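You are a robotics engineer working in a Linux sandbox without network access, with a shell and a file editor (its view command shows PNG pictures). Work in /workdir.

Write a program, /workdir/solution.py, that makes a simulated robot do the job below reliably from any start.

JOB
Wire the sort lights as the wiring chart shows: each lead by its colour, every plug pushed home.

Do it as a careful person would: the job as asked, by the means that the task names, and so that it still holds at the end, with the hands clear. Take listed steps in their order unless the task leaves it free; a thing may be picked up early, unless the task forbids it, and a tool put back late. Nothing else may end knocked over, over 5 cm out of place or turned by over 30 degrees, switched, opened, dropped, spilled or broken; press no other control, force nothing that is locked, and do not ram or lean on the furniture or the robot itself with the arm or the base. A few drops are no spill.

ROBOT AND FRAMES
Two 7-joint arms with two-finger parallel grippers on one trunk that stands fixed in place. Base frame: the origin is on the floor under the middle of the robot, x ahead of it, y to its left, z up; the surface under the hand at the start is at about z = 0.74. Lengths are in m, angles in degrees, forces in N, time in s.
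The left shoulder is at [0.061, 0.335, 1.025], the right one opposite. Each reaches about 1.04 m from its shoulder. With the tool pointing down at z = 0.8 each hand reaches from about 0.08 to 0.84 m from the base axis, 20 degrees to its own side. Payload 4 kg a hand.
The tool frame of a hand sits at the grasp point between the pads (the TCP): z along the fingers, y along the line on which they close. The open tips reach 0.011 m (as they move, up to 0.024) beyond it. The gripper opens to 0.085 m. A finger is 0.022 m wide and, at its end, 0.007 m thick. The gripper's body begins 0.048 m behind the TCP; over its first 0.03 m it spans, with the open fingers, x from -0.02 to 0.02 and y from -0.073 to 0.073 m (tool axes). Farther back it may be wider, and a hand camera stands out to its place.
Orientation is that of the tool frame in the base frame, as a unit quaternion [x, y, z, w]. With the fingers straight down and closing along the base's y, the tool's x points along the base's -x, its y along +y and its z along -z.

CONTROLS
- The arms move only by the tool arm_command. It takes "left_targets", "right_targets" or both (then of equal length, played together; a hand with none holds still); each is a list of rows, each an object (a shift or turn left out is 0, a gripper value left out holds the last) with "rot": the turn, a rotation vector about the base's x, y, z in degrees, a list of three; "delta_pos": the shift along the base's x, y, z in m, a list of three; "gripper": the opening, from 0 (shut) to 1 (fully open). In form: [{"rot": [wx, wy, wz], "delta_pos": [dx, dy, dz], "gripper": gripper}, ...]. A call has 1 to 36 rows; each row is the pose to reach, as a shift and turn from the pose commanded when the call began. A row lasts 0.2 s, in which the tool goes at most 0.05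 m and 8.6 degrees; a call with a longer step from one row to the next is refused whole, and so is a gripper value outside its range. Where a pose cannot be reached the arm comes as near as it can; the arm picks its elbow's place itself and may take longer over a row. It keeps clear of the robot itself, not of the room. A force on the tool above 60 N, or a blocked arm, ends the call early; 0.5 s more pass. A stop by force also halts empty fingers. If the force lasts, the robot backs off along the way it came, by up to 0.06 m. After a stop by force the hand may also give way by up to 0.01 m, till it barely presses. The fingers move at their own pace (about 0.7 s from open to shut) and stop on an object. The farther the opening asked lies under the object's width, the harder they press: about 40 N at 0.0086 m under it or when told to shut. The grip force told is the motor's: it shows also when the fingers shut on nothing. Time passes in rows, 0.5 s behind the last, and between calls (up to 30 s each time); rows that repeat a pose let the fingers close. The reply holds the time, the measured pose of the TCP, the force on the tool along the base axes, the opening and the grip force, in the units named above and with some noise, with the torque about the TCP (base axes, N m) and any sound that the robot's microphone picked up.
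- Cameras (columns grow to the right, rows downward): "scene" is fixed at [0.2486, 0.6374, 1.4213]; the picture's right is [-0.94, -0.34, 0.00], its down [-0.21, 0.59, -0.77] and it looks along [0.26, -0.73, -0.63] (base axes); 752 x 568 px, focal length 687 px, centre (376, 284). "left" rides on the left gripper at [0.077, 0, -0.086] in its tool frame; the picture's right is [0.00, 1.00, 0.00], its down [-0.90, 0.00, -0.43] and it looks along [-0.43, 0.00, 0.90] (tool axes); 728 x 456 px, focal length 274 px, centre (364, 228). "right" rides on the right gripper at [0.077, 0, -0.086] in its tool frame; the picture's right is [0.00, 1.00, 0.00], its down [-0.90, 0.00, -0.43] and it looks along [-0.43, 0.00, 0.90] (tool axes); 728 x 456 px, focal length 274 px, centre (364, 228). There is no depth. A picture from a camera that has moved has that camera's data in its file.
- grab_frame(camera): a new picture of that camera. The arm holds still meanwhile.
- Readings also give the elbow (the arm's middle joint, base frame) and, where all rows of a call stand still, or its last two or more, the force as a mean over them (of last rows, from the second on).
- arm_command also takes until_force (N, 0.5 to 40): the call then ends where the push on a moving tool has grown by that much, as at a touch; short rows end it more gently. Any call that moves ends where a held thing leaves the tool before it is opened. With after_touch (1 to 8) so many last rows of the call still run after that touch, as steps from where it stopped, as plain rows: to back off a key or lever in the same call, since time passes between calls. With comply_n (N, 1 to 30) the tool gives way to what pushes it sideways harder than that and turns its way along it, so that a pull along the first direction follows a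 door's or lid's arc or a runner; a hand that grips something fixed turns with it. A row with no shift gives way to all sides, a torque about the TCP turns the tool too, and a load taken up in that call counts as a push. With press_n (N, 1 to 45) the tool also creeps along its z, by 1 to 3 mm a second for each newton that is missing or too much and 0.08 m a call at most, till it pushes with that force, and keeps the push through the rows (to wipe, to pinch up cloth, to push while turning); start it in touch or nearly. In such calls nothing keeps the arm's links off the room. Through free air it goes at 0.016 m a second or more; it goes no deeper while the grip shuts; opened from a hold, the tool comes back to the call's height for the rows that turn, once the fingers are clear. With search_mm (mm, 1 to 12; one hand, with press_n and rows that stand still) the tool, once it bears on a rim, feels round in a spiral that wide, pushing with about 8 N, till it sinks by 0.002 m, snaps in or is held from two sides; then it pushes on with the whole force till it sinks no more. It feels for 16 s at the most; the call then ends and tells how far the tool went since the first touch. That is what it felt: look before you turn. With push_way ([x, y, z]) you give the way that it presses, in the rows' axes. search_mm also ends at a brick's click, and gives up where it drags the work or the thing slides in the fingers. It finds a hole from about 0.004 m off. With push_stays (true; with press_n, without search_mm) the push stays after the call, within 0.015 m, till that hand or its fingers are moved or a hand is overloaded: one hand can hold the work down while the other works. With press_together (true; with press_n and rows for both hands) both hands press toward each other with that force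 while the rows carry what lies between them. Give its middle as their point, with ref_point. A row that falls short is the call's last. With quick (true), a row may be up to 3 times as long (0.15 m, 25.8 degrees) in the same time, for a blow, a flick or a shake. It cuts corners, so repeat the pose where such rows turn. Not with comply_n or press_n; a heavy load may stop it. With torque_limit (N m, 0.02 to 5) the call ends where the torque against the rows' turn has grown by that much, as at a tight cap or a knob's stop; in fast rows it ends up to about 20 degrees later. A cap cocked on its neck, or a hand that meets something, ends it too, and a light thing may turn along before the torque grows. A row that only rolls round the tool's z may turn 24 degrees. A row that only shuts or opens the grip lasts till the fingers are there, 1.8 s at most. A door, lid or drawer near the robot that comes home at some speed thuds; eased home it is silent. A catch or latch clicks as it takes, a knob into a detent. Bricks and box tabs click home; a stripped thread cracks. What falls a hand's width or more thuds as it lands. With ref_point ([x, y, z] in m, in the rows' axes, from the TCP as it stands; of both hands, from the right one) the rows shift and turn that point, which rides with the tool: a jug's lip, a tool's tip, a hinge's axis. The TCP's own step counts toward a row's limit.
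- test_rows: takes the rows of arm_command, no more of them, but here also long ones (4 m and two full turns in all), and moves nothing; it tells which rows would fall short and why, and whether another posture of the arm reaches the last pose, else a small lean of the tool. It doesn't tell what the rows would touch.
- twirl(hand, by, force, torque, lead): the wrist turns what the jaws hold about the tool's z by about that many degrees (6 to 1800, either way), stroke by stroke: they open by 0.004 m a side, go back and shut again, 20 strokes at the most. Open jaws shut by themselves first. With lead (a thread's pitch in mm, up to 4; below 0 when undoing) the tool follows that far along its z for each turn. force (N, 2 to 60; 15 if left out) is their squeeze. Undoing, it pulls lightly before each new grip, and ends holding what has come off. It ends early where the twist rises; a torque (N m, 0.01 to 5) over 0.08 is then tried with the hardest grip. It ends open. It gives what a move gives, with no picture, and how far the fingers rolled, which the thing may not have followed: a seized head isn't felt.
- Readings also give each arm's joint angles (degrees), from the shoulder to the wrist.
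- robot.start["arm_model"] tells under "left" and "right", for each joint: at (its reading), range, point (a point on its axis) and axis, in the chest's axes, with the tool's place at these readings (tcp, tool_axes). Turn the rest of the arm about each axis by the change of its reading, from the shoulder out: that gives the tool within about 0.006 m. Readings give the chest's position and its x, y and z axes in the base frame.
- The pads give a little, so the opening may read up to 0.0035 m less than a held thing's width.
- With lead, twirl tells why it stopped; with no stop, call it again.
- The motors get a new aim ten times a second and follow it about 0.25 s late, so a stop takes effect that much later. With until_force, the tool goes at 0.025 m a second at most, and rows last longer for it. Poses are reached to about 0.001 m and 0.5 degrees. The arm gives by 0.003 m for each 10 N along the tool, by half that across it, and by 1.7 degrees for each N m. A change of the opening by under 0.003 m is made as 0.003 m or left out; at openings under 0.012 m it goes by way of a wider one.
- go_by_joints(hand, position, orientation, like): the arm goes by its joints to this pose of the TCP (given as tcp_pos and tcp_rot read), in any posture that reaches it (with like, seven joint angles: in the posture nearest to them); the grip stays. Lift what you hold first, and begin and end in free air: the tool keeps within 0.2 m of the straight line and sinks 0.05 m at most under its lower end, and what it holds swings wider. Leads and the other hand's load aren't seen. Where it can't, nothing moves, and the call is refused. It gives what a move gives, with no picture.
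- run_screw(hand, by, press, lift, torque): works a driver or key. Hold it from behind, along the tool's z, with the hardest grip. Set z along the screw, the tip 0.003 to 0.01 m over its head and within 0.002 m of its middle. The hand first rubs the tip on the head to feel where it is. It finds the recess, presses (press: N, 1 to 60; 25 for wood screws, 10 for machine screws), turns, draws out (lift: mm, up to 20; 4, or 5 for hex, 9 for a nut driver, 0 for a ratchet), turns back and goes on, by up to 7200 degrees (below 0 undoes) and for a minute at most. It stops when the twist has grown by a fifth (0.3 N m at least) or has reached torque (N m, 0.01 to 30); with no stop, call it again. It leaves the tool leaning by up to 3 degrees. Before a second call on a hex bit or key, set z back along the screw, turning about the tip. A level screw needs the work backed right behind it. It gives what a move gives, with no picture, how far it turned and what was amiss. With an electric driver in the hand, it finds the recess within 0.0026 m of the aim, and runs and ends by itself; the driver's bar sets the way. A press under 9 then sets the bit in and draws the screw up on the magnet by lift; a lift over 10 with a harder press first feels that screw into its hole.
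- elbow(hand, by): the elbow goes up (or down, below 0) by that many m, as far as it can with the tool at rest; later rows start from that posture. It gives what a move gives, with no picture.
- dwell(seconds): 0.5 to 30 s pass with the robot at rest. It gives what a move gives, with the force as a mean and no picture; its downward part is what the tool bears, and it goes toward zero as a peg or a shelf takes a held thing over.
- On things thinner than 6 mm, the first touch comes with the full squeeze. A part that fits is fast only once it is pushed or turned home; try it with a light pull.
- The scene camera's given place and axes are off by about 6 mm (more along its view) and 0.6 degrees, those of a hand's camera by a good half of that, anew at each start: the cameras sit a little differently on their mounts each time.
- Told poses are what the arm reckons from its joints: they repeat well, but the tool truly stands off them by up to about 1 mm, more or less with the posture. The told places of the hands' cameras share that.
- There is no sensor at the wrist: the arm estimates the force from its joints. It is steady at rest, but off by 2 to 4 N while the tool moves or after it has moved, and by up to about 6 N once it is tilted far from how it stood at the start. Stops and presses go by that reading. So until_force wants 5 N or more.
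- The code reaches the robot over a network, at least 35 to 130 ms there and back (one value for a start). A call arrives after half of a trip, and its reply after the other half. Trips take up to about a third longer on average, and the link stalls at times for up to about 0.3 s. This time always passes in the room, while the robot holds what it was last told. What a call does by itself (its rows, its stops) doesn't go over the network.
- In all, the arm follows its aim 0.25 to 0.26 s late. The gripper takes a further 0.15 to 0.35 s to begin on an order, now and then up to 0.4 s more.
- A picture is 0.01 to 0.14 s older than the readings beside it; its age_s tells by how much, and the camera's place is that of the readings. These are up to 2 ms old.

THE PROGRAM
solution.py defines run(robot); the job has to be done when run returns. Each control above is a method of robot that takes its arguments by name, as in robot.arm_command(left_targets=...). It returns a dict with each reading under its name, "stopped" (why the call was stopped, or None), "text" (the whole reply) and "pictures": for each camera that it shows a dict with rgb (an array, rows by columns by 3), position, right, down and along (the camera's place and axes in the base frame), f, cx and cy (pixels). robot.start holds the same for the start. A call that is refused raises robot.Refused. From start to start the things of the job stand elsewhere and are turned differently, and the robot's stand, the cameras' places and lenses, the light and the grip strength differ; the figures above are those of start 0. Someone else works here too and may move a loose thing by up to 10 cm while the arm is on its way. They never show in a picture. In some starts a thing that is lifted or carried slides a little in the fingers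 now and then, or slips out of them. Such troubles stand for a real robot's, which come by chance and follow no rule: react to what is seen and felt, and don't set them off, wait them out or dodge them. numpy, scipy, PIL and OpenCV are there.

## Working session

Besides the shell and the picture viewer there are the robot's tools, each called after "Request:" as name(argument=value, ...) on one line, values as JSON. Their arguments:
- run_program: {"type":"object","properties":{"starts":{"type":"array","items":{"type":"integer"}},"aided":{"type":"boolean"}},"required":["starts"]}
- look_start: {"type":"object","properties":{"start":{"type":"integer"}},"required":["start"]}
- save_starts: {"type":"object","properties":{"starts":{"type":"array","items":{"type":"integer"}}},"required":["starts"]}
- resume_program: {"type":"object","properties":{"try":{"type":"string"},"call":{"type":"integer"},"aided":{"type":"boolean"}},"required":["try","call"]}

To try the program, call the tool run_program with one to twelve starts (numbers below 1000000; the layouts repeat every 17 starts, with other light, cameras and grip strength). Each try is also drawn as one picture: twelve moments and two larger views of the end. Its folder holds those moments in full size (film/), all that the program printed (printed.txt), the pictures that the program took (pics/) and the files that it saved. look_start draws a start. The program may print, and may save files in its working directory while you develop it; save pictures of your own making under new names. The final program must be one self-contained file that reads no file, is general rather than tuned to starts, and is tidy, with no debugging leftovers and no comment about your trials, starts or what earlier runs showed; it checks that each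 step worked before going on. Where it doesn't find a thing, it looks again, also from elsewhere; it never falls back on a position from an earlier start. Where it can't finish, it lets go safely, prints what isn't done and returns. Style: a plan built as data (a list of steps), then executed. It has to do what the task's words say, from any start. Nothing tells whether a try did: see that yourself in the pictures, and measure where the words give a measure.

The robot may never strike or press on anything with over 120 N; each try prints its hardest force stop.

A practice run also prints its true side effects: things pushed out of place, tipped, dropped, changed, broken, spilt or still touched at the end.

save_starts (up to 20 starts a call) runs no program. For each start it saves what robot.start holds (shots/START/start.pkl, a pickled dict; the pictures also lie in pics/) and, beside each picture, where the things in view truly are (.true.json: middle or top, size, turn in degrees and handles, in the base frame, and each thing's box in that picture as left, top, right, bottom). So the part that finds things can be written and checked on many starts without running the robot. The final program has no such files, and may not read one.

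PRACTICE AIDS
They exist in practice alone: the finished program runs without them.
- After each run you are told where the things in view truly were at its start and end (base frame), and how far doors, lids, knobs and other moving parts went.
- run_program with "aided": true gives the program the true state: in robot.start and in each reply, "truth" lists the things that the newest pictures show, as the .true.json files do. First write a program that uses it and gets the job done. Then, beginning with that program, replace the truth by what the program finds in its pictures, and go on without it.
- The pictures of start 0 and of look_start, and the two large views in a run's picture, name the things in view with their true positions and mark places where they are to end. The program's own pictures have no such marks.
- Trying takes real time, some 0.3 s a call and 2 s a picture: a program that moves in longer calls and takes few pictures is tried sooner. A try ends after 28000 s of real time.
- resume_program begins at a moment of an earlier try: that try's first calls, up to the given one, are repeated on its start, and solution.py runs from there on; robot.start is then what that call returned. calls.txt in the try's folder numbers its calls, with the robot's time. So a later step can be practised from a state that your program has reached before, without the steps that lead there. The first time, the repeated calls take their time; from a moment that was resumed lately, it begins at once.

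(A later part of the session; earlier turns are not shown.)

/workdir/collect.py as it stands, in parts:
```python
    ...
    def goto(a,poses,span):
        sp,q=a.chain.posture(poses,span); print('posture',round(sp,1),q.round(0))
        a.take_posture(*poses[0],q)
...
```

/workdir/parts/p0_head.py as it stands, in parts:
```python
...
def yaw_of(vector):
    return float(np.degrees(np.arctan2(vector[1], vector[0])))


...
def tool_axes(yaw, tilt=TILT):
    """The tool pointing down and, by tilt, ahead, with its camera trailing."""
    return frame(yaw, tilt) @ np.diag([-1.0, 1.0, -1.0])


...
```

```bash
cd /workdir; ls -la; ls parts runs
```

```text
total 76
drwxr-xr-x  9 agent agent 4096 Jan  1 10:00 .
drwxr-xr-x 22 root  root  4096 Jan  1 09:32 ..
drwxr-xr-x  2 agent agent 4096 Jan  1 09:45 __pycache__
-rw-r--r--  1 agent agent 2636 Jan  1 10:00 collect.py
-rw-r--r--  1 agent agent 1552 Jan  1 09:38 dev.py
-rw-r--r--  1 agent agent 2913 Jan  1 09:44 ex.py
-rw-r--r--  1 agent agent 2268 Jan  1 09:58 kin.py
-rw-r--r--  1 agent agent  833 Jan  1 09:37 mont.py
drwxr-xr-x  2 agent agent 4096 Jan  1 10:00 parts
drwxr-xr-x  2 agent agent 4096 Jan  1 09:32 pics
drwxr-xr-x  9 agent agent 4096 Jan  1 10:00 runs
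drwxr-xr-x 19 agent agent 4096 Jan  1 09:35 shots
-rw-r--r--  1 agent agent 2636 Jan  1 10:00 solution.py
drwxr-xr-x  3 agent agent 4096 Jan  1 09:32 start0
-rw-r--r--  1 agent agent 1355 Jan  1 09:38 t1.py
-rw-r--r--  1 agent agent  935 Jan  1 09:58 t2.py
-rw-r--r--  1 agent agent  668 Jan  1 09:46 t3.py
drwxr-xr-x  2 agent agent 4096 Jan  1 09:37 v
parts:
p0_head.py
p1_robot.py
p2_view.py

runs:
002_start0
003_start0
004_start0
005_start0
006_start0
007_start0
008_start3
```

```bash
cd /workdir; cat parts/p0_head.py parts/p1_robot.py
```

```text
"""Wire the sort lights as the wiring chart shows.

The hand cameras find the row of boxes and are calibrated on its sockets. Then each plug is picked up,
lined up with its socket, felt into it, pushed home and inspected.
"""
from collections import namedtuple

import cv2
import numpy as np
from scipy import ndimage
from scipy.optimize import least_squares
from scipy.spatial.transform import Rotation

# ---------------------------------------------------------------------------------------------------
# The job and its things. Lengths are in m, angles in degrees and forces in N.
# ---------------------------------------------------------------------------------------------------

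CHART = {
    "red": ("SUPPLY DC", "CONTROLLER POWER"),
    "grey": ("READER DATA", "CONTROLLER SCAN"),
    "yellow": ("CONTROLLER LINE", "LAMP A IN"),
    "white": ("LAMP A OUT", "LAMP B IN"),
}

# Width and height of a plug's body, length of its nose, and width and height of its socket's opening.
Kind = namedtuple("Kind", "width height nose hole is_round")
BARREL = Kind(0.013, 0.013, 0.010, (0.0065, 0.0065), True)
USB = Kind(0.017, 0.011, 0.009, (0.013, 0.0055), False)
RJ45 = Kind(0.017, 0.014, 0.013, (0.0127, 0.009), False)
KINDS = {"red": BARREL, "grey": USB, "yellow": RJ45, "white": RJ45}
BODY = 0.030
SLEEVE = 0.010

# How far to the left of lamp B's socket each socket is looked for.
SOCKETS = {
    "SUPPLY DC": 0.635, "READER DATA": 0.510, "CONTROLLER POWER": 0.400, "CONTROLLER SCAN": 0.340,
    "CONTROLLER LINE": 0.280, "LAMP A IN": 0.185, "LAMP A OUT": 0.125, "LAMP B IN": 0.0,
}
LEAD_OF = {socket: colour for colour, ends in CHART.items() for socket in ends}
ROW_ENDS = (-0.055, 0.678)
LAMP_PITCH = 0.155
BOX_HEIGHT = 0.085
SOCKET_HEIGHT = 0.040
TABLE = 0.74

TILT = 15.0
UP = np.array([0.0, 0.0, 1.0])


class Setback(Exception):
    """A step did not work out; it may be tried anew."""


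def unit(vector):
    return vector / np.linalg.norm(vector)


def heading(yaw):
    return np.array([np.cos(np.radians(yaw)), np.sin(np.radians(yaw)), 0.0])


def yaw_of(vector):
    return float(np.degrees(np.arctan2(vector[1], vector[0])))


def wrap(angle):
    return (angle + 180.0) % 360.0 - 180.0


def frame(yaw, pitch=0.0, roll=0.0):
    """Axes (ahead, left, up) as columns; a positive pitch lifts the nose."""
    return Rotation.from_euler("ZYX", [yaw, -pitch, roll], degrees=True).as_matrix()


def tool_axes(yaw, tilt=TILT):
    """The tool pointing down and, by tilt, ahead, with its camera trailing."""
    return frame(yaw, tilt) @ np.diag([-1.0, 1.0, -1.0])


def turn_between(axes, to):
    return Rotation.from_matrix(to @ axes.T).as_rotvec(degrees=True)


def turned(axes, turn):
    return Rotation.from_rotvec(turn, degrees=True).as_matrix() @ axes


# ---------------------------------------------------------------------------------------------------
# The robot
# ---------------------------------------------------------------------------------------------------

FULL_OPENING = 0.085
WRIST_LENGTH = 0.31


def tip_reach(opening):
    """How far the fingertips stand out beyond the TCP."""
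    return 0.024 - 0.013 * ((opening - 0.010) / 0.075) ** 2


def finger_outline(opening):
    """Corners of the finger on the tool's +y side with its links, in the tool frame."""
    half, tip = opening / 2, tip_reach(opening)
    profile = [(0.011, half, tip), (0.011, half + 0.007, tip), (0.011, half + 0.013, tip - 0.012),
               (0.011, half, tip - 0.038), (0.014, half + 0.034, tip - 0.052),
               (0.020, 0.058 + 0.18 * opening, -0.075), (0.020, 0.005, -0.075)]
    return np.array([(sign * x, y, z) for x, y, z in profile for sign in (1, -1)])


class Chain:
    """An arm's kinematics, for choosing a posture before the arm is moved."""

    def __init__(self, model, chest, chest_axes):
        chest_axes = np.array(chest_axes, float).T
        self.rest = np.radians(model["at"])
        self.limits = np.array(model["range"])
        self.points = np.array(model["point"]) @ chest_axes.T + chest
        self.axes = np.array([unit(chest_axes @ axis) for axis in model["axis"]])
        self.tcp = chest_axes @ model["tcp"] + chest
        self.tool = chest_axes @ np.array(model["tool_axes"]).T

    def forward(self, joints):
        """The tool's place and axes, and a point and the direction of each joint's axis."""
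        turns = Rotation.from_rotvec(self.axes * (joints - self.rest)[:, None]).as_matrix()
        turn, shift, points, axes = np.eye(3), np.zeros(3), [], []
        for own, point, axis in zip(turns, self.points, self.axes):
            points.append(turn @ point + shift)
            axes.append(turn @ axis)
            shift = shift + turn @ (point - own @ point)
            turn = turn @ own
        return turn @ self.tcp + shift, turn @ self.tool, np.array(points), np.array(axes)

    def solve(self, pos, axes, swing, joints):
        """Joint angles and elbow for a pose, the elbow swung that far to the left; None if out of reach."""
        left = unit(np.cross(UP, pos - WRIST_LENGTH * axes[:, 2] - self.points[1]))
        for _ in range(30):
            tcp, tool, points, joint_axes = self.forward(joints)
            miss = np.r_[pos - tcp, 0.3 * np.radians(turn_between(tool, axes)),
                         swing - left @ (points[3] - points[1])]
            if np.abs(miss).max() < 5e-4:
                return joints, points[3]
            slope = np.vstack([np.cross(joint_axes, tcp - points).T, 0.3 * joint_axes.T,
                               np.cross(joint_axes, points[3] - points) @ left * (np.arange(7) < 3)])
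            step = slope.T @ np.linalg.solve(slope @ slope.T + 1e-4 * np.eye(7), miss)
            joints = joints + step * min(1.0, 0.5 / np.abs(step).max())
        return None

    def posture(self, poses, elbow_span):
        """The best posture for going through the poses: (spare angle, joint angles at the first pose).

        The last joint's stops lie where the tool heads as the forearm does, so a path has to stay on one side
        of them. The wrist also has to stay bent, and the elbow within its span of y.
        """
        best = (-np.inf, None)
        for swing in (0.0, 0.06, -0.06, 0.12, -0.12, 0.18, -0.18, 0.23, -0.23):
            joints, path = self.rest, []
            for pos, axes in poses:
                found = self.solve(pos, axes, swing, joints)
                if found is None or not elbow_span[0] < found[1][1] < elbow_span[1]:
                    break
                joints = found[0]
                path.append(np.degrees(joints))
            else:
                path = np.array(path)
                path += wrap(path[0]) - path[0]
                spare = min((path - self.limits[:, 0]).min(), (self.limits[:, 1] - path).min(),
                            path[:, 5].min() - 10.0, path[:, 3].min() - 20.0)
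                spare = min(spare, 25.0) - 30.0 * abs(swing)
                if spare > best[0]:
                    best = (spare, path[0])
        return best


class Arm:
    """One arm with its hand and camera. It keeps count of the commanded pose, which the rows start from."""

    def __init__(self, robot, side):
        self.robot, self.side = robot, side
        self.reply = start = robot.start
        self.chain = Chain(start["arm_model"][side], np.array(start["chest position"]), start["chest axes"])
        self.aim_pos, self.aim_axes = self.pos, self.axes
        self.mount = np.zeros(6)
        self.sockets = {}

    @property
    def pos(self):
        return np.array(self.reply[self.side + "_tcp_pos"])

    @property
    def axes(self):
        return Rotation.from_quat(self.reply[self.side + "_tcp_rot"]).as_matrix()

    @property
    def force(self):
        return np.array(self.reply[self.side + "_wrist_force"])

    @property
    def opening(self):
        return self.reply[self.side + "_gripper_width"]

    @property
    def heard_snap(self):
        return any(line.startswith("heard") and ("snap" in line or "click" in line)
                   for line in self.reply["text"].splitlines())

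    def play(self, poses, opening=None, **options):
        """Runs one call whose rows are the given poses."""
        rows = [{"delta_pos": (pos - self.aim_pos).tolist(), "rot": turn_between(self.aim_axes, axes).tolist()}
                for pos, axes in poses]
        if opening is not None:
            rows[0]["gripper"] = opening / FULL_OPENING
        self.reply = self.robot.arm_command(**{self.side + "_targets": rows}, **options)
        self.aim_pos, self.aim_axes = (self.pos, self.axes) if self.reply["stopped"] else poses[-1]

    def line_to(self, pos, axes, step, turn_step=6.0):
        turn = turn_between(self.aim_axes, axes)
        count = int(max(np.linalg.norm(pos - self.aim_pos) / step, np.linalg.norm(turn) / turn_step)) + 1
        return [(self.aim_pos + share * (pos - self.aim_pos), turned(self.aim_axes, share * turn))
                for share in np.arange(1, count + 1) / count]

    def move(self, pos, axes=None, step=0.03, opening=None, **options):
        """Goes in a straight line through free air, and checks that the tool got there."""
        axes = self.aim_axes if axes is None else axes
        poses = self.line_to(pos, axes, step)
        for first in range(0, len(poses), 36):
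            self.play(poses[first:first + 36], opening, **options)
            if self.reply["stopped"]:
                raise Setback(f"the {self.side} hand was {self.reply['stopped']}")
        if np.linalg.norm(self.pos - pos) > 0.004 or np.linalg.norm(turn_between(self.axes, axes)) > 2.0:
            self.aim_pos, self.aim_axes = self.pos, self.axes
            raise Setback(f"the {self.side} hand fell short of its aim")

    def grip(self, opening):
        self.play([(self.aim_pos, self.aim_axes)], opening)

    def take_posture(self, pos, axes, joints):
        try:
            self.reply = self.robot.go_by_joints(
                hand=self.side, position=pos.tolist(), orientation=Rotation.from_matrix(axes).as_quat().tolist(),
                like=joints.tolist())
        except self.robot.Refused as refusal:
            raise Setback(f"the {self.side} arm cannot take its posture: {refusal}") from None
        if self.reply["stopped"] or np.linalg.norm(self.pos - pos) > 0.004:
            self.aim_pos, self.aim_axes = self.pos, self.axes
            raise Setback(f"the {self.side} arm did not reach its posture")
        self.aim_pos, self.aim_axes = pos, axes

    def look(self):
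        picture = self.robot.grab_frame(camera=self.side)["pictures"][self.side]
        return View(picture, self.mount, self.pos, self.axes, self.opening)
```

```bash
cd /workdir; cat parts/p2_view.py collect.py mont.py dev.py; cat runs/008_start3/printed.txt | head -80
```

```text
# ---------------------------------------------------------------------------------------------------
# Pictures
# ---------------------------------------------------------------------------------------------------

class View:
    """A hand camera's picture. mount is that camera's error (shift, turn), shared by all its pictures."""

    def __init__(self, picture, mount, tool_pos, tool_axes, opening):
        self.rgb = np.asarray(picture["rgb"], np.float32)
        self.told_pos = np.array(picture["position"])
        self.told_axes = Rotation.from_matrix(np.column_stack(
            [picture["right"], picture["down"], picture["along"]])).as_matrix()
        self.focal = picture["f"]
        self.centre = np.array([picture["cx"], picture["cy"]]) - 0.5
        self.mount = mount
        self.tool_pos, self.tool_axes, self.opening = tool_pos, tool_axes, opening

    def pose(self, mount=None):
        mount = self.mount if mount is None else mount
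        return (self.told_pos + self.told_axes @ mount[:3],
                self.told_axes @ Rotation.from_rotvec(mount[3:]).as_matrix())

    def project(self, points, mount=None):
        pos, axes = self.pose(mount)
        local = (points - pos) @ axes
        return self.centre + self.focal * local[..., :2] / np.maximum(local[..., 2:], 1e-3)

    def sample(self, points, image=None):
        """The picture's values at a grid of points in the room; 0 outside the picture."""
        pixels = self.project(points).astype(np.float32)
        return cv2.remap(self.rgb if image is None else image, pixels[..., 0], pixels[..., 1], cv2.INTER_LINEAR)

    def clear_of_fingers(self, margin):
        """1 where the picture is at least margin pixels away from the fingers and its own border, else 0."""
        clear = np.ones(self.rgb.shape[:2], np.uint8)
        for side in (1, -1):
            corners = self.tool_pos + (finger_outline(self.opening) * [1, side, 1]) @ self.tool_axes.T
            cv2.fillConvexPoly(clear, cv2.convexHull(np.round(self.project(corners)).astype(np.int32)), 0)
        return (ndimage.distance_transform_edt(np.pad(clear, 1))[1:-1, 1:-1] > margin).astype(np.float32)


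def grid(origin, down, downs, right, rights):
    """Points for a picture of a plane: its rows run along down, its columns along right."""
    return origin + np.multiply.outer(downs, down)[:, None] + np.multiply.outer(rights, right)[None]


def spread(reach, step):
    count = int(round(reach / step))
    return np.arange(-count, count + 1) * step


class Row:
    """The row of boxes: the foot of lamp B's front under its socket, and the heading into the fronts."""

    def __init__(self, foot, yaw):
        self.foot, self.yaw = foot, yaw
        self.ahead, self.left = heading(yaw), heading(yaw + 90.0)

    def point(self, ahead, left, up):
        return self.foot + ahead * self.ahead + left * self.left + up * UP

    def local(self, points):
        return (points - self.foot) @ frame(self.yaw)

    def socket(self, name):
        return self.point(0.0, SOCKETS[name], SOCKET_HEIGHT)


def find_row(view):
    """Finds the row roughly, by the front feet of the green and the blue lamp."""
    step = 0.002
    plane = grid(TABLE * UP, heading(0), np.arange(0.35, 0.95, step), heading(90), np.arange(-0.8, 0.5, step))
    red, green, blue = np.moveaxis(view.sample(plane, cv2.GaussianBlur(view.rgb, (0, 0), 1.0)), -1, 0)
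    feet = []
    for mask in (green > 1.3 * np.maximum(red, blue) + 3, (blue > 1.6 * red + 3) & (blue > 1.25 * green)):
        labels, count = ndimage.label(ndimage.binary_opening(mask, iterations=2))
        blobs = [plane[labels == label] for label in range(1, count + 1)]
        blobs = [blob for blob in blobs if len(blob) * step ** 2 > 0.004]
        if not blobs:
            return None
        blob = min(blobs, key=lambda points: points[:, 0].min())
        near = np.percentile(blob[:, 0], 0.5)
        feet.append(np.array([near, blob[blob[:, 0] < near + 0.015, 1].mean(), TABLE]))
    if abs(np.linalg.norm(feet[0] - feet[1]) - LAMP_PITCH) > 0.02:
        return None
    return Row(feet[1], yaw_of(feet[0] - feet[1]) - 90.0)

import sys,pickle; sys.path.insert(0,'/workdir')
exec(open('/workdir/parts/p0_head.py').read()+open('/workdir/parts/p1_robot.py').read()+open('/workdir/parts/p2_view.py').read())
VIEWS={'left':[(-0.09,0.50,0.10,30,35),(-0.07,0.57,0.09,0,42),(-0.035,0.51,0.11,0,8),(-0.03,0.34,0.11,0,8),(-0.07,0.33,0.09,0,42),(-0.09,0.38,0.10,-20,35)],
       'right':[(-0.09,0.14,0.10,-30,35),(-0.07,0.07,0.09,0,42),(-0.035,0.125,0.11,0,8),(-0.03,0.28,0.11,0,8),(-0.07,0.30,0.09,0,42),(-0.09,0.25,0.10,20,35)]}
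def run(robot):
    arms={s:Arm(robot,s) for s in ('left','right')}
    data=[]; truth={}
    def look(a,tag):
        r=robot.grab_frame(camera=a.side); p=r['pictures'][a.side]
        for t in r['truth']:
            if 'plug' in t['name']: truth[(t['name'],tuple(t['centre']))]=t
        data.append(dict(side=a.side,tag=tag,pic=p,pos=a.pos,axes=a.axes,w=a.opening,truth=r['truth']))
        print(tag,a.reply['clock'],a.pos,a.reply[a.side+'_joint angles'],a.reply[a.side+'_elbow'],[l for l in a.reply['text'].split('\n') if not l.startswith(('left','right','clock','chest'))])
        return View(p,a.mount,a.pos,a.axes,a.opening)
    def goto(a,poses,span):
        sp,q=a.chain.posture(poses,span); print('posture',round(sp,1),q.round(0))
        a.take_posture(*poses[0],q)
    for s,y in (('right',-0.20),('left',0.25)):
        a=arms[s]; goto(a,[(np.array([0.47,y,1.06]),tool_axes(0,8))],(-0.38,0.6)); v=look(a,'over')
        if s=='right': row=find_row(v); print(row.foot,row.yaw)
    row=Row(row.foot,0)
    span=(row.foot[1]-0.13,row.foot[1]+0.95)
    park={'left':np.array([0.40,0.38,1.05]),'right':np.array([0.40,-0.28,1.05])}
    for s in ('right','left'):
        a=arms[s]; o=arms['left' if s=='right' else 'right']
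        goto(o,[(park[o.side],tool_axes(0,0))],span)
        poses=[(row.point(*v[:3]),tool_axes(v[3],v[4])) for v in VIEWS[s]]
        poses=[(poses[0][0]+[-0.02,0,0.13],poses[0][1])]+poses
        goto(a,poses,span)
        for p,R in poses[1:]:
            a.move(p,R); look(a,'socket')
        for (n,c),t in list(truth.items()):
            if (n.split()[0] in ('red','grey'))!=(s=='left'): continue
            yaw=t['yaw']+90; p=np.array([c[0],c[1],0.817])-heading(yaw)*0.0085
            if p[0]>row.foot[0]-0.05: p=p-heading(yaw)*0.015
            R=tool_axes(yaw)
            a.move(np.r_[a.aim_pos[:2],0.96],opening=0.032)
            try:
                goto(a,[(np.r_[p[:2],0.96],R),(p,R)],span)
                a.move(p); look(a,'hover')
            except Exception as e: print('FAILED',e)
        a.move(np.r_[a.aim_pos[:2],0.98],opening=0.085)
    pickle.dump(data,open('data.pkl','wb'))
import sys
from PIL import Image, ImageDraw
def mont(files,out,cols=2,rot=True,scale=1.0,crop=None,gain=1.0):
    ims=[]
    for f in files:
        im=Image.open(f).convert('RGB')
        if crop: im=im.crop(crop)
        if rot and 'scene' not in f: im=im.rotate(180)
        if gain!=1: im=im.point(lambda v:min(255,int(255*(v/255)**(1/gain))))
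        if scale!=1: im=im.resize((int(im.width*scale),int(im.height*scale)),Image.BICUBIC)
        ImageDraw.Draw(im).text((3,3),'/'.join(f.split('/')[-3:]).replace('/pics',''),fill=(255,255,0))
        ims.append(im)
    W=max(i.width for i in ims);H=max(i.height for i in ims)
    m=Image.new('RGB',(W*cols,H*((len(ims)+cols-1)//cols)))
    for k,im in enumerate(ims): m.paste(im,((k%cols)*W,(k//cols)*H))
    m.save(out)
if __name__=='__main__':
    mont(sys.argv[2:],sys.argv[1])
import numpy as np, json, cv2, glob, os
from PIL import Image
from scipy.spatial.transform import Rotation as Rot
from scipy.optimize import least_squares
def load(f):
    d=json.load(open(f.replace('.png','.json')))
    for k in ('position','right','down','along'): d[k]=np.array(d[k])
    d['rgb']=np.array(Image.open(f).convert('RGB'))
    return d
def RT(p,e=None):
    R=np.stack([p['right'],p['down'],p['along']],1)
    u,_,v=np.linalg.svd(R); R=u@v
    t=p['position'].copy()
    if e is not None:
        t=t+R@e[:3]; R=R@Rot.from_rotvec(e[3:6]).as_matrix()
    return R,t
def proj(p,X,e=None):
    R,t=RT(p,e); c=(np.asarray(X)-t)@R
    f=p['f']*(1+(e[6] if e is not None and len(e)>6 else 0))
    xy=c[...,:2]/c[...,2:]
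    if e is not None and len(e)>7: xy=xy*(1+e[7]*(xy**2).sum(-1,keepdims=True))
    return xy*f+[p['cx']-0.5,p['cy']-0.5]
def ray(p,uv,e=None):
    R,t=RT(p,e); uv=np.asarray(uv,float)
    d=np.concatenate([(uv-[p['cx']-0.5,p['cy']-0.5])/p['f'],np.ones(uv.shape[:-1]+(1,))],-1)@R.T
    return t,d/np.linalg.norm(d,axis=-1,keepdims=True)
def tri(rs):
    A=np.zeros((3,3));b=np.zeros(3)
    for t,d in rs:
        M=np.eye(3)-np.outer(d,d);A+=M;b+=M@t
    return np.linalg.solve(A,b)
def rect(p,o,a,b,na,nb,step,e=None):
    i,j=np.meshgrid(np.arange(na),np.arange(nb))
    X=np.asarray(o)+i[...,None]*step*np.asarray(a)+j[...,None]*step*np.asarray(b)
    uv=proj(p,X,e).astype(np.float32)
    return cv2.remap(p['rgb'],uv[...,0],uv[...,1],cv2.INTER_CUBIC)
def gam(im,g=1.6): return (255*(im/255.)**(1/g)).astype(np.uint8)
posture 23.2 [-12.  15. -41.  91.  15.  71. 149.]
over 2.1 [ 0.4701 -0.1995  1.0599] [-12.1, 15.5, -41.0, 90.5, 14.6, 71.1, 148.7] [0.1642, -0.359, 1.4309] []
[ 0.704      -0.24624359  0.74      ] 0.0
posture 21.4 [-38.  22. -70.  92.  26.  74. 145.]
over 3.5 [0.4698 0.2496 1.0599] [-37.7, 22.0, -69.7, 92.4, 25.4, 73.7, 144.8] [0.174, 0.43, 1.417] []
posture 21.4 [  60.   17.   89.  102.  -18.   78. -148.]
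posture 15.9 [ 13.  39. -44.  88.  66.  72.  72.]
socket 25.1 [ 0.6141 -0.1053  0.8399] [15.9, 51.3, -37.9, 91.9, 78.2, 62.8, 58.7] [0.3761, -0.247, 1.2909] []
socket 26.9 [ 0.6336 -0.1762  0.8299] [-1.0, 46.2, -34.8, 115.2, 120.1, 40.5, 52.3] [0.3609, -0.3421, 1.3191] []
socket 29.2 [ 0.6687 -0.1208  0.8501] [-1.3, 60.1, -52.1, 65.2, 51.6, 68.7, 131.2] [0.4219, -0.3459, 1.2389] []
socket 31.8 [0.6746 0.0327 0.851 ] [19.8, 68.0, -48.3, 40.0, 50.4, 78.5, 130.4] [0.428, -0.2051, 1.1871] []
socket 34.5 [0.6342 0.0539 0.8297] [35.2, 52.2, -19.1, 87.5, 84.9, 42.1, 68.4] [0.3341, -0.144, 1.285] []
socket 36.3 [0.6142 0.0033 0.8396] [19.7, 44.5, -24.0, 99.6, 85.8, 23.3, 90.5] [0.338, -0.2368, 1.3271] []
posture 25.0 [ 32.  43.   1.  60.   8.  64. 145.]
hover 42.8 [ 0.6467 -0.021   0.8167] [31.9, 51.7, 0.9, 70.9, 10.3, 45.3, 141.1] [0.3429, -0.16, 1.2861] []
posture 23.2 [ 11.  39. -23.  71.  25.  61. 141.]
hover 47.8 [ 0.646  -0.1104  0.8164] [12.9, 48.9, -19.3, 81.3, 32.1, 42.0, 132.5] [0.3689, -0.2652, 1.303] []
posture 23.2 [ 11.  27. -26.  93.  28.  55. 116.]
hover 53.7 [ 0.5337 -0.1379  0.8179] [16.3, 38.7, -17.9, 103.5, 40.2, 35.0, 102.1] [0.312, -0.2619, 1.3551] []
posture 15.2 [ -6.  20. -31. 105.  26.  49. 126.]
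hover 59.8 [ 0.5078 -0.2338  0.8175] [4.8, 33.4, -17.8, 115.6, 44.9, 26.4, 105.6] [0.2901, -0.3172, 1.3772] []
posture 18.1 [  72.   38.  108.  102.  -36.   92. -140.]
posture 18.7 [-18.  40. -67. 103.  78.  71.  74.]
socket 89.3 [0.614  0.2529 0.8395] [-12.0, 53.6, -56.1, 107.2, 94.7, 66.4, 58.0] [0.3858, 0.4079, 1.2791] []
socket 91.1 [0.634  0.3231 0.8302] [-35.3, 54.3, -55.3, 120.5, 129.0, 43.9, 70.2] [0.3319, 0.532, 1.2751] []
socket 93.3 [0.6694 0.2631 0.8497] [-20.4, 60.8, -61.4, 73.9, 58.1, 68.5, 137.6] [0.3988, 0.4649, 1.2351] []
socket 95.1 [0.674  0.094  0.8491] [0.9, 64.0, -58.0, 60.9, 57.7, 73.4, 128.2] [0.4359, 0.333, 1.2141] []
socket 97.1 [0.6342 0.0838 0.8304] [5.3, 53.2, -45.2, 106.2, 109.7, 52.6, 61.0] [0.3931, 0.307, 1.2801] []
socket 98.5 [0.6136 0.1333 0.84  ] [-10.8, 46.4, -45.7, 112.0, 106.3, 28.7, 87.6] [0.355, 0.3939, 1.318] []
posture 21.6 [   4.   28.   28.   91.  -26.   53. -135.]
hover 115.3 [0.5926 0.4283 0.8175] [-0.7, 39.6, 20.8, 100.9, -38.0, 33.5, -121.7] [0.3301, 0.339, 1.348] []
posture 20.0 [  42.   28.   55.  100.  -35.   53. -143.]
hover 121.0 [0.563  0.2817 0.8165] [30.8, 39.5, 39.2, 110.3, -53.9, 32.8, -125.5] [0.2958, 0.197, 1.347] []
posture 23.2 [  4.  33. -24.  82.  24.  55. 143.]
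hover 139.2 [0.6174 0.1716 0.8168] [7.3, 43.7, -18.2, 92.6, 32.0, 34.9, 133.8] [0.3478, 0.2989, 1.3301] []
posture 25.0 [ 29.  37.   0.  71.   9.  59. 145.]
hover 144.4 [0.6213 0.0618 0.8167] [28.9, 47.0, -0.7, 81.6, 13.1, 39.3, 139.5] [0.3322, 0.186, 1.3119] []
```

View /workdir/start0/pics/000_scene.png

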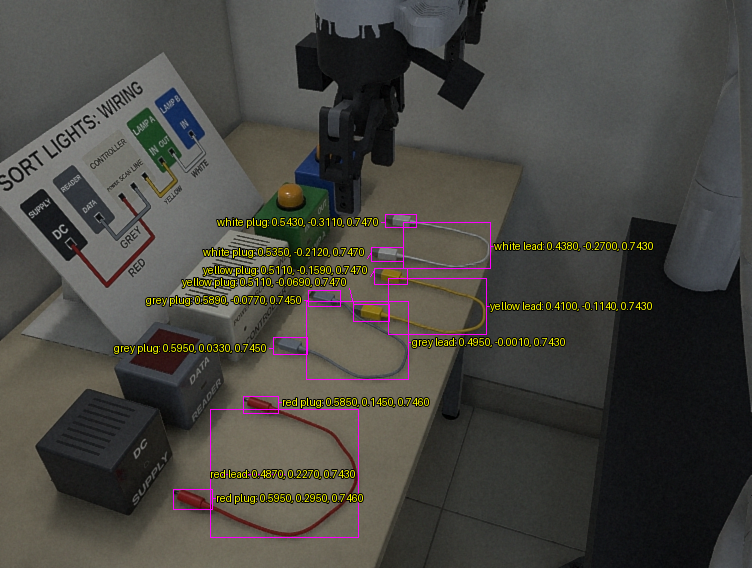

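```bash
cd /workdir; ls runs/008_start3/pics | head -60; python mont.py v/a.png $(ls runs/008_start3/pics/*.png | grep -v scene | sed -n '3,10p')
```

```text
000_left.json
000_left.png
000_right.json
000_right.png
000_scene.json
000_scene.png
002_right.json
002_right.png
004_left.json
004_left.png
010_right.json
010_right.png
012_right.json
012_right.png
014_right.json
014_right.png
017_right.json
017_right.png
019_right.json
019_right.png
021_right.json
021_right.png
026_right.json
026_right.png
031_right.json
031_right.png
036_right.json
036_right.png
041_right.json
041_right.png
048_left.json
048_left.png
050_left.json
050_left.png
053_left.json
053_left.png
055_left.json
055_left.png
057_left.json
057_left.png
060_left.json
060_left.png
065_left.json
065_left.png
070_left.json
070_left.png
075_left.json
075_left.png
079_left.json
079_left.png
```

View /workdir/v/a.png

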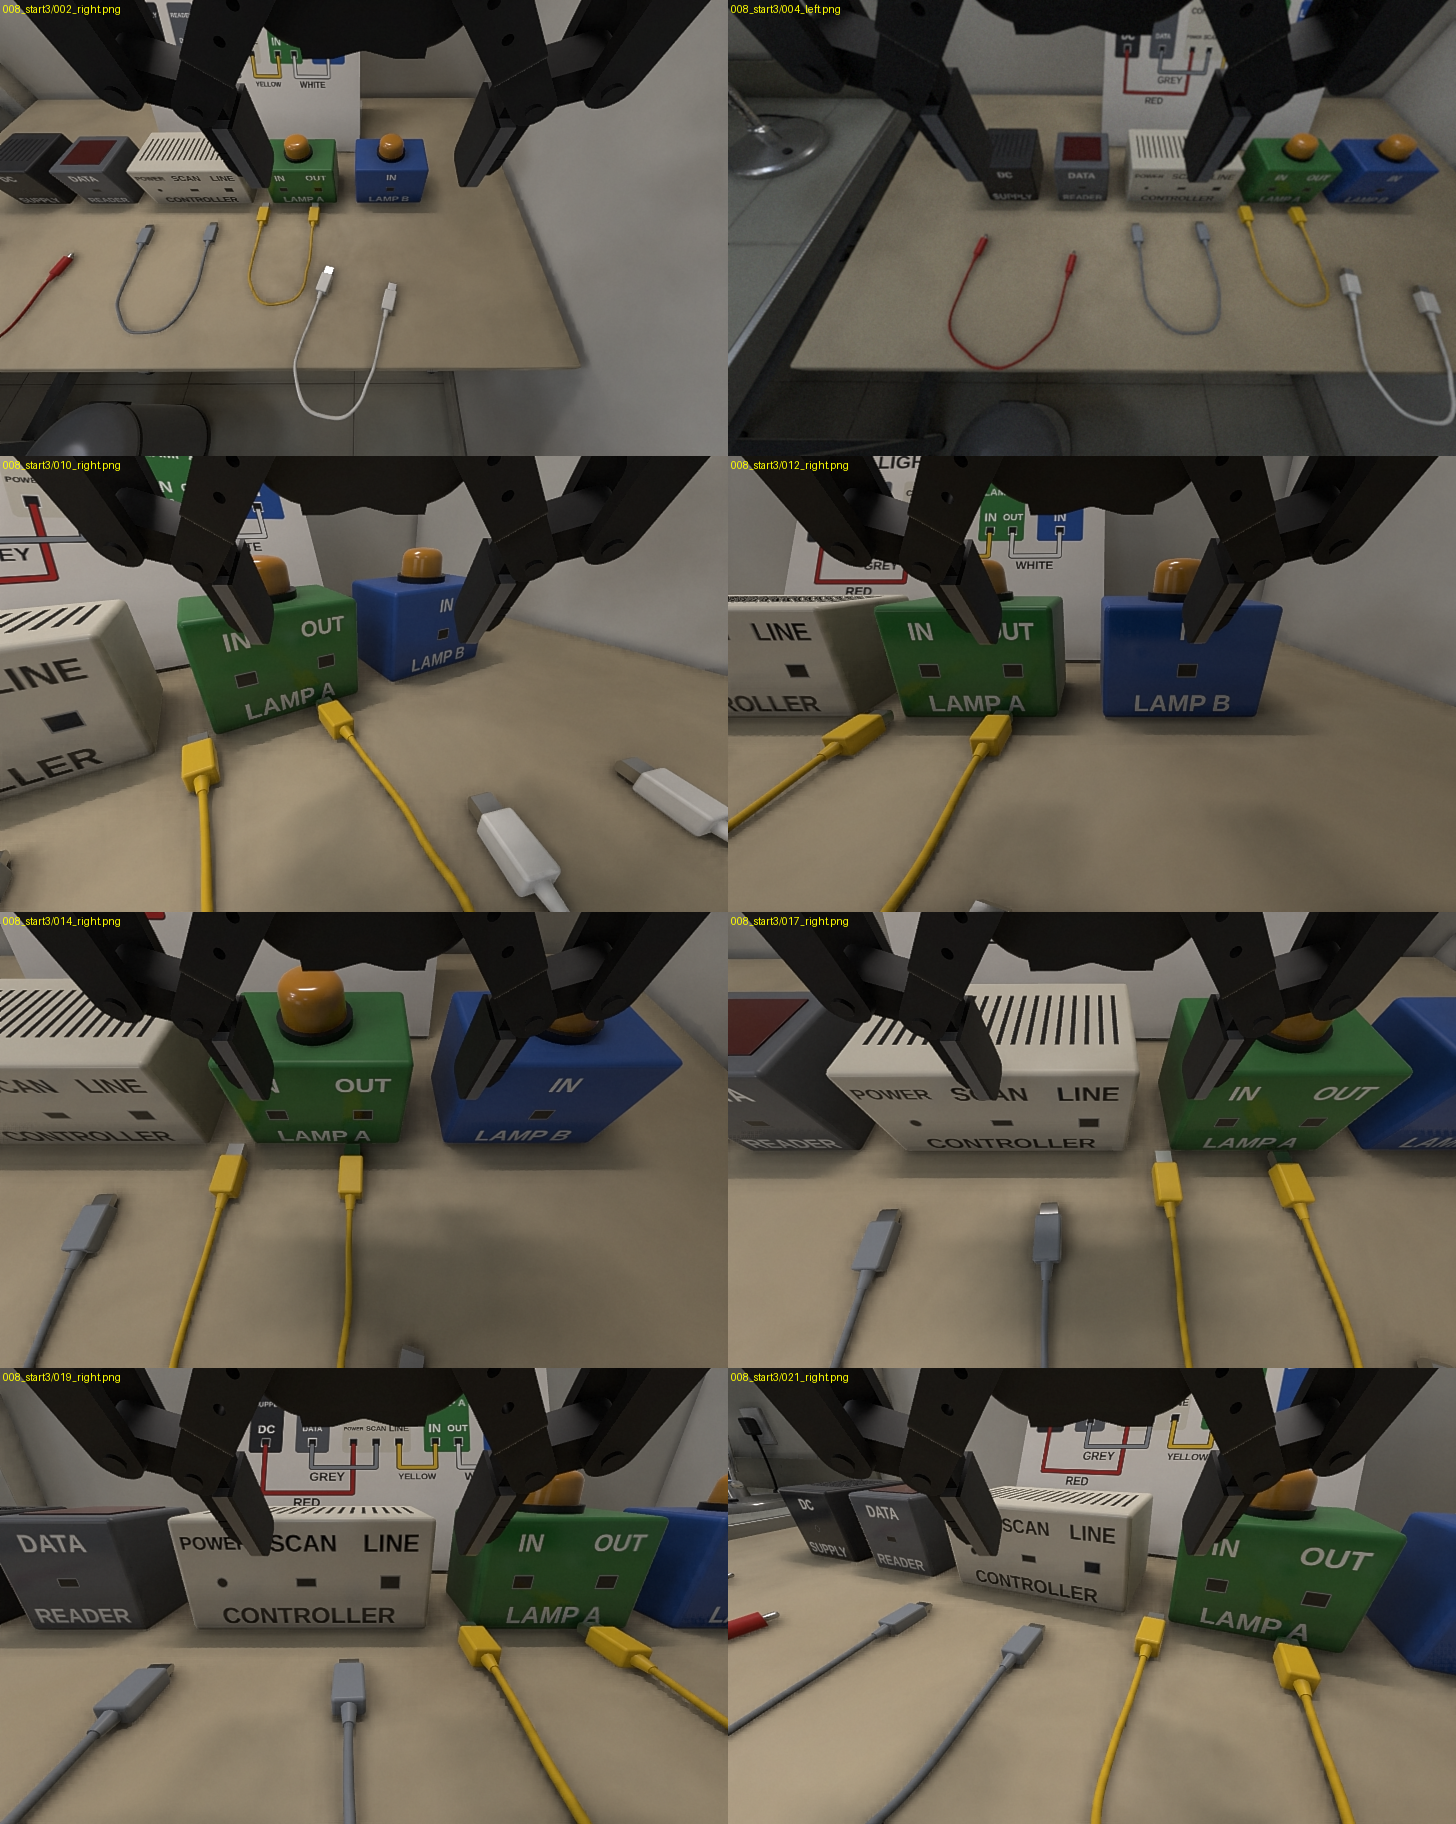

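```bash
cd /workdir; python - <<'E'
s=open('collect.py').read()
s=s.replace("park={'left':np.array([0.40,0.38,1.05]),'right':np.array([0.40,-0.28,1.05])}",
"park={'left':np.array([0.38,row.foot[1]+0.68,1.10]),'right':np.array([0.38,row.foot[1],1.10])}")
s=s.replace("goto(o,[(park[o.side],tool_axes(0,0))],span)","goto(o,[(park[o.side],tool_axes(yaw_of(park[o.side]-o.chain.points[1])+(40 if o.side=='left' else -40),0))],span)")
s=s.replace("span=(row.foot[1]-0.13,","span=(row.foot[1]-0.145,")
s=s.replace("print(tag,a.reply['clock'],a.pos,a.reply[a.side+'_joint angles'],a.reply[a.side+'_elbow'],[l for l in a.reply['text'].split('\\n') if not l.startswith(('left','right','clock','chest'))])",
"odd=[l for l in a.reply['text'].split('\\n') if not l.startswith(('left','right','clock','chest'))]\n        if odd: print(tag,odd)")
s=s.replace("print('posture',round(sp,1),q.round(0))","sp<10 and print('posture',round(sp,1),q)")
open('collect.py','w').write(s)
E
cp collect.py solution.py; cat solution.py | sed -n 5,30p
```

```text
def run(robot):
    arms={s:Arm(robot,s) for s in ('left','right')}
    data=[]; truth={}
    def look(a,tag):
        r=robot.grab_frame(camera=a.side); p=r['pictures'][a.side]
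        for t in r['truth']:
            if 'plug' in t['name']: truth[(t['name'],tuple(t['centre']))]=t
        data.append(dict(side=a.side,tag=tag,pic=p,pos=a.pos,axes=a.axes,w=a.opening,truth=r['truth']))
        odd=[l for l in a.reply['text'].split('\n') if not l.startswith(('left','right','clock','chest'))]
        if odd: print(tag,odd)
        return View(p,a.mount,a.pos,a.axes,a.opening)
    def goto(a,poses,span):
        sp,q=a.chain.posture(poses,span); sp<10 and print('posture',round(sp,1),q)
        a.take_posture(*poses[0],q)
    for s,y in (('right',-0.20),('left',0.25)):
        a=arms[s]; goto(a,[(np.array([0.47,y,1.06]),tool_axes(0,8))],(-0.38,0.6)); v=look(a,'over')
        if s=='right': row=find_row(v); print(row.foot,row.yaw)
    row=Row(row.foot,0)
    span=(row.foot[1]-0.145,row.foot[1]+0.95)
    park={'left':np.array([0.38,row.foot[1]+0.68,1.10]),'right':np.array([0.38,row.foot[1],1.10])}
    for s in ('right','left'):
        a=arms[s]; o=arms['left' if s=='right' else 'right']
        goto(o,[(park[o.side],tool_axes(yaw_of(park[o.side]-o.chain.points[1])+(40 if o.side=='left' else -40),0))],span)
        poses=[(row.point(*v[:3]),tool_axes(v[3],v[4])) for v in VIEWS[s]]
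        poses=[(poses[0][0]+[-0.02,0,0.13],poses[0][1])]+poses
        goto(a,poses,span)
```

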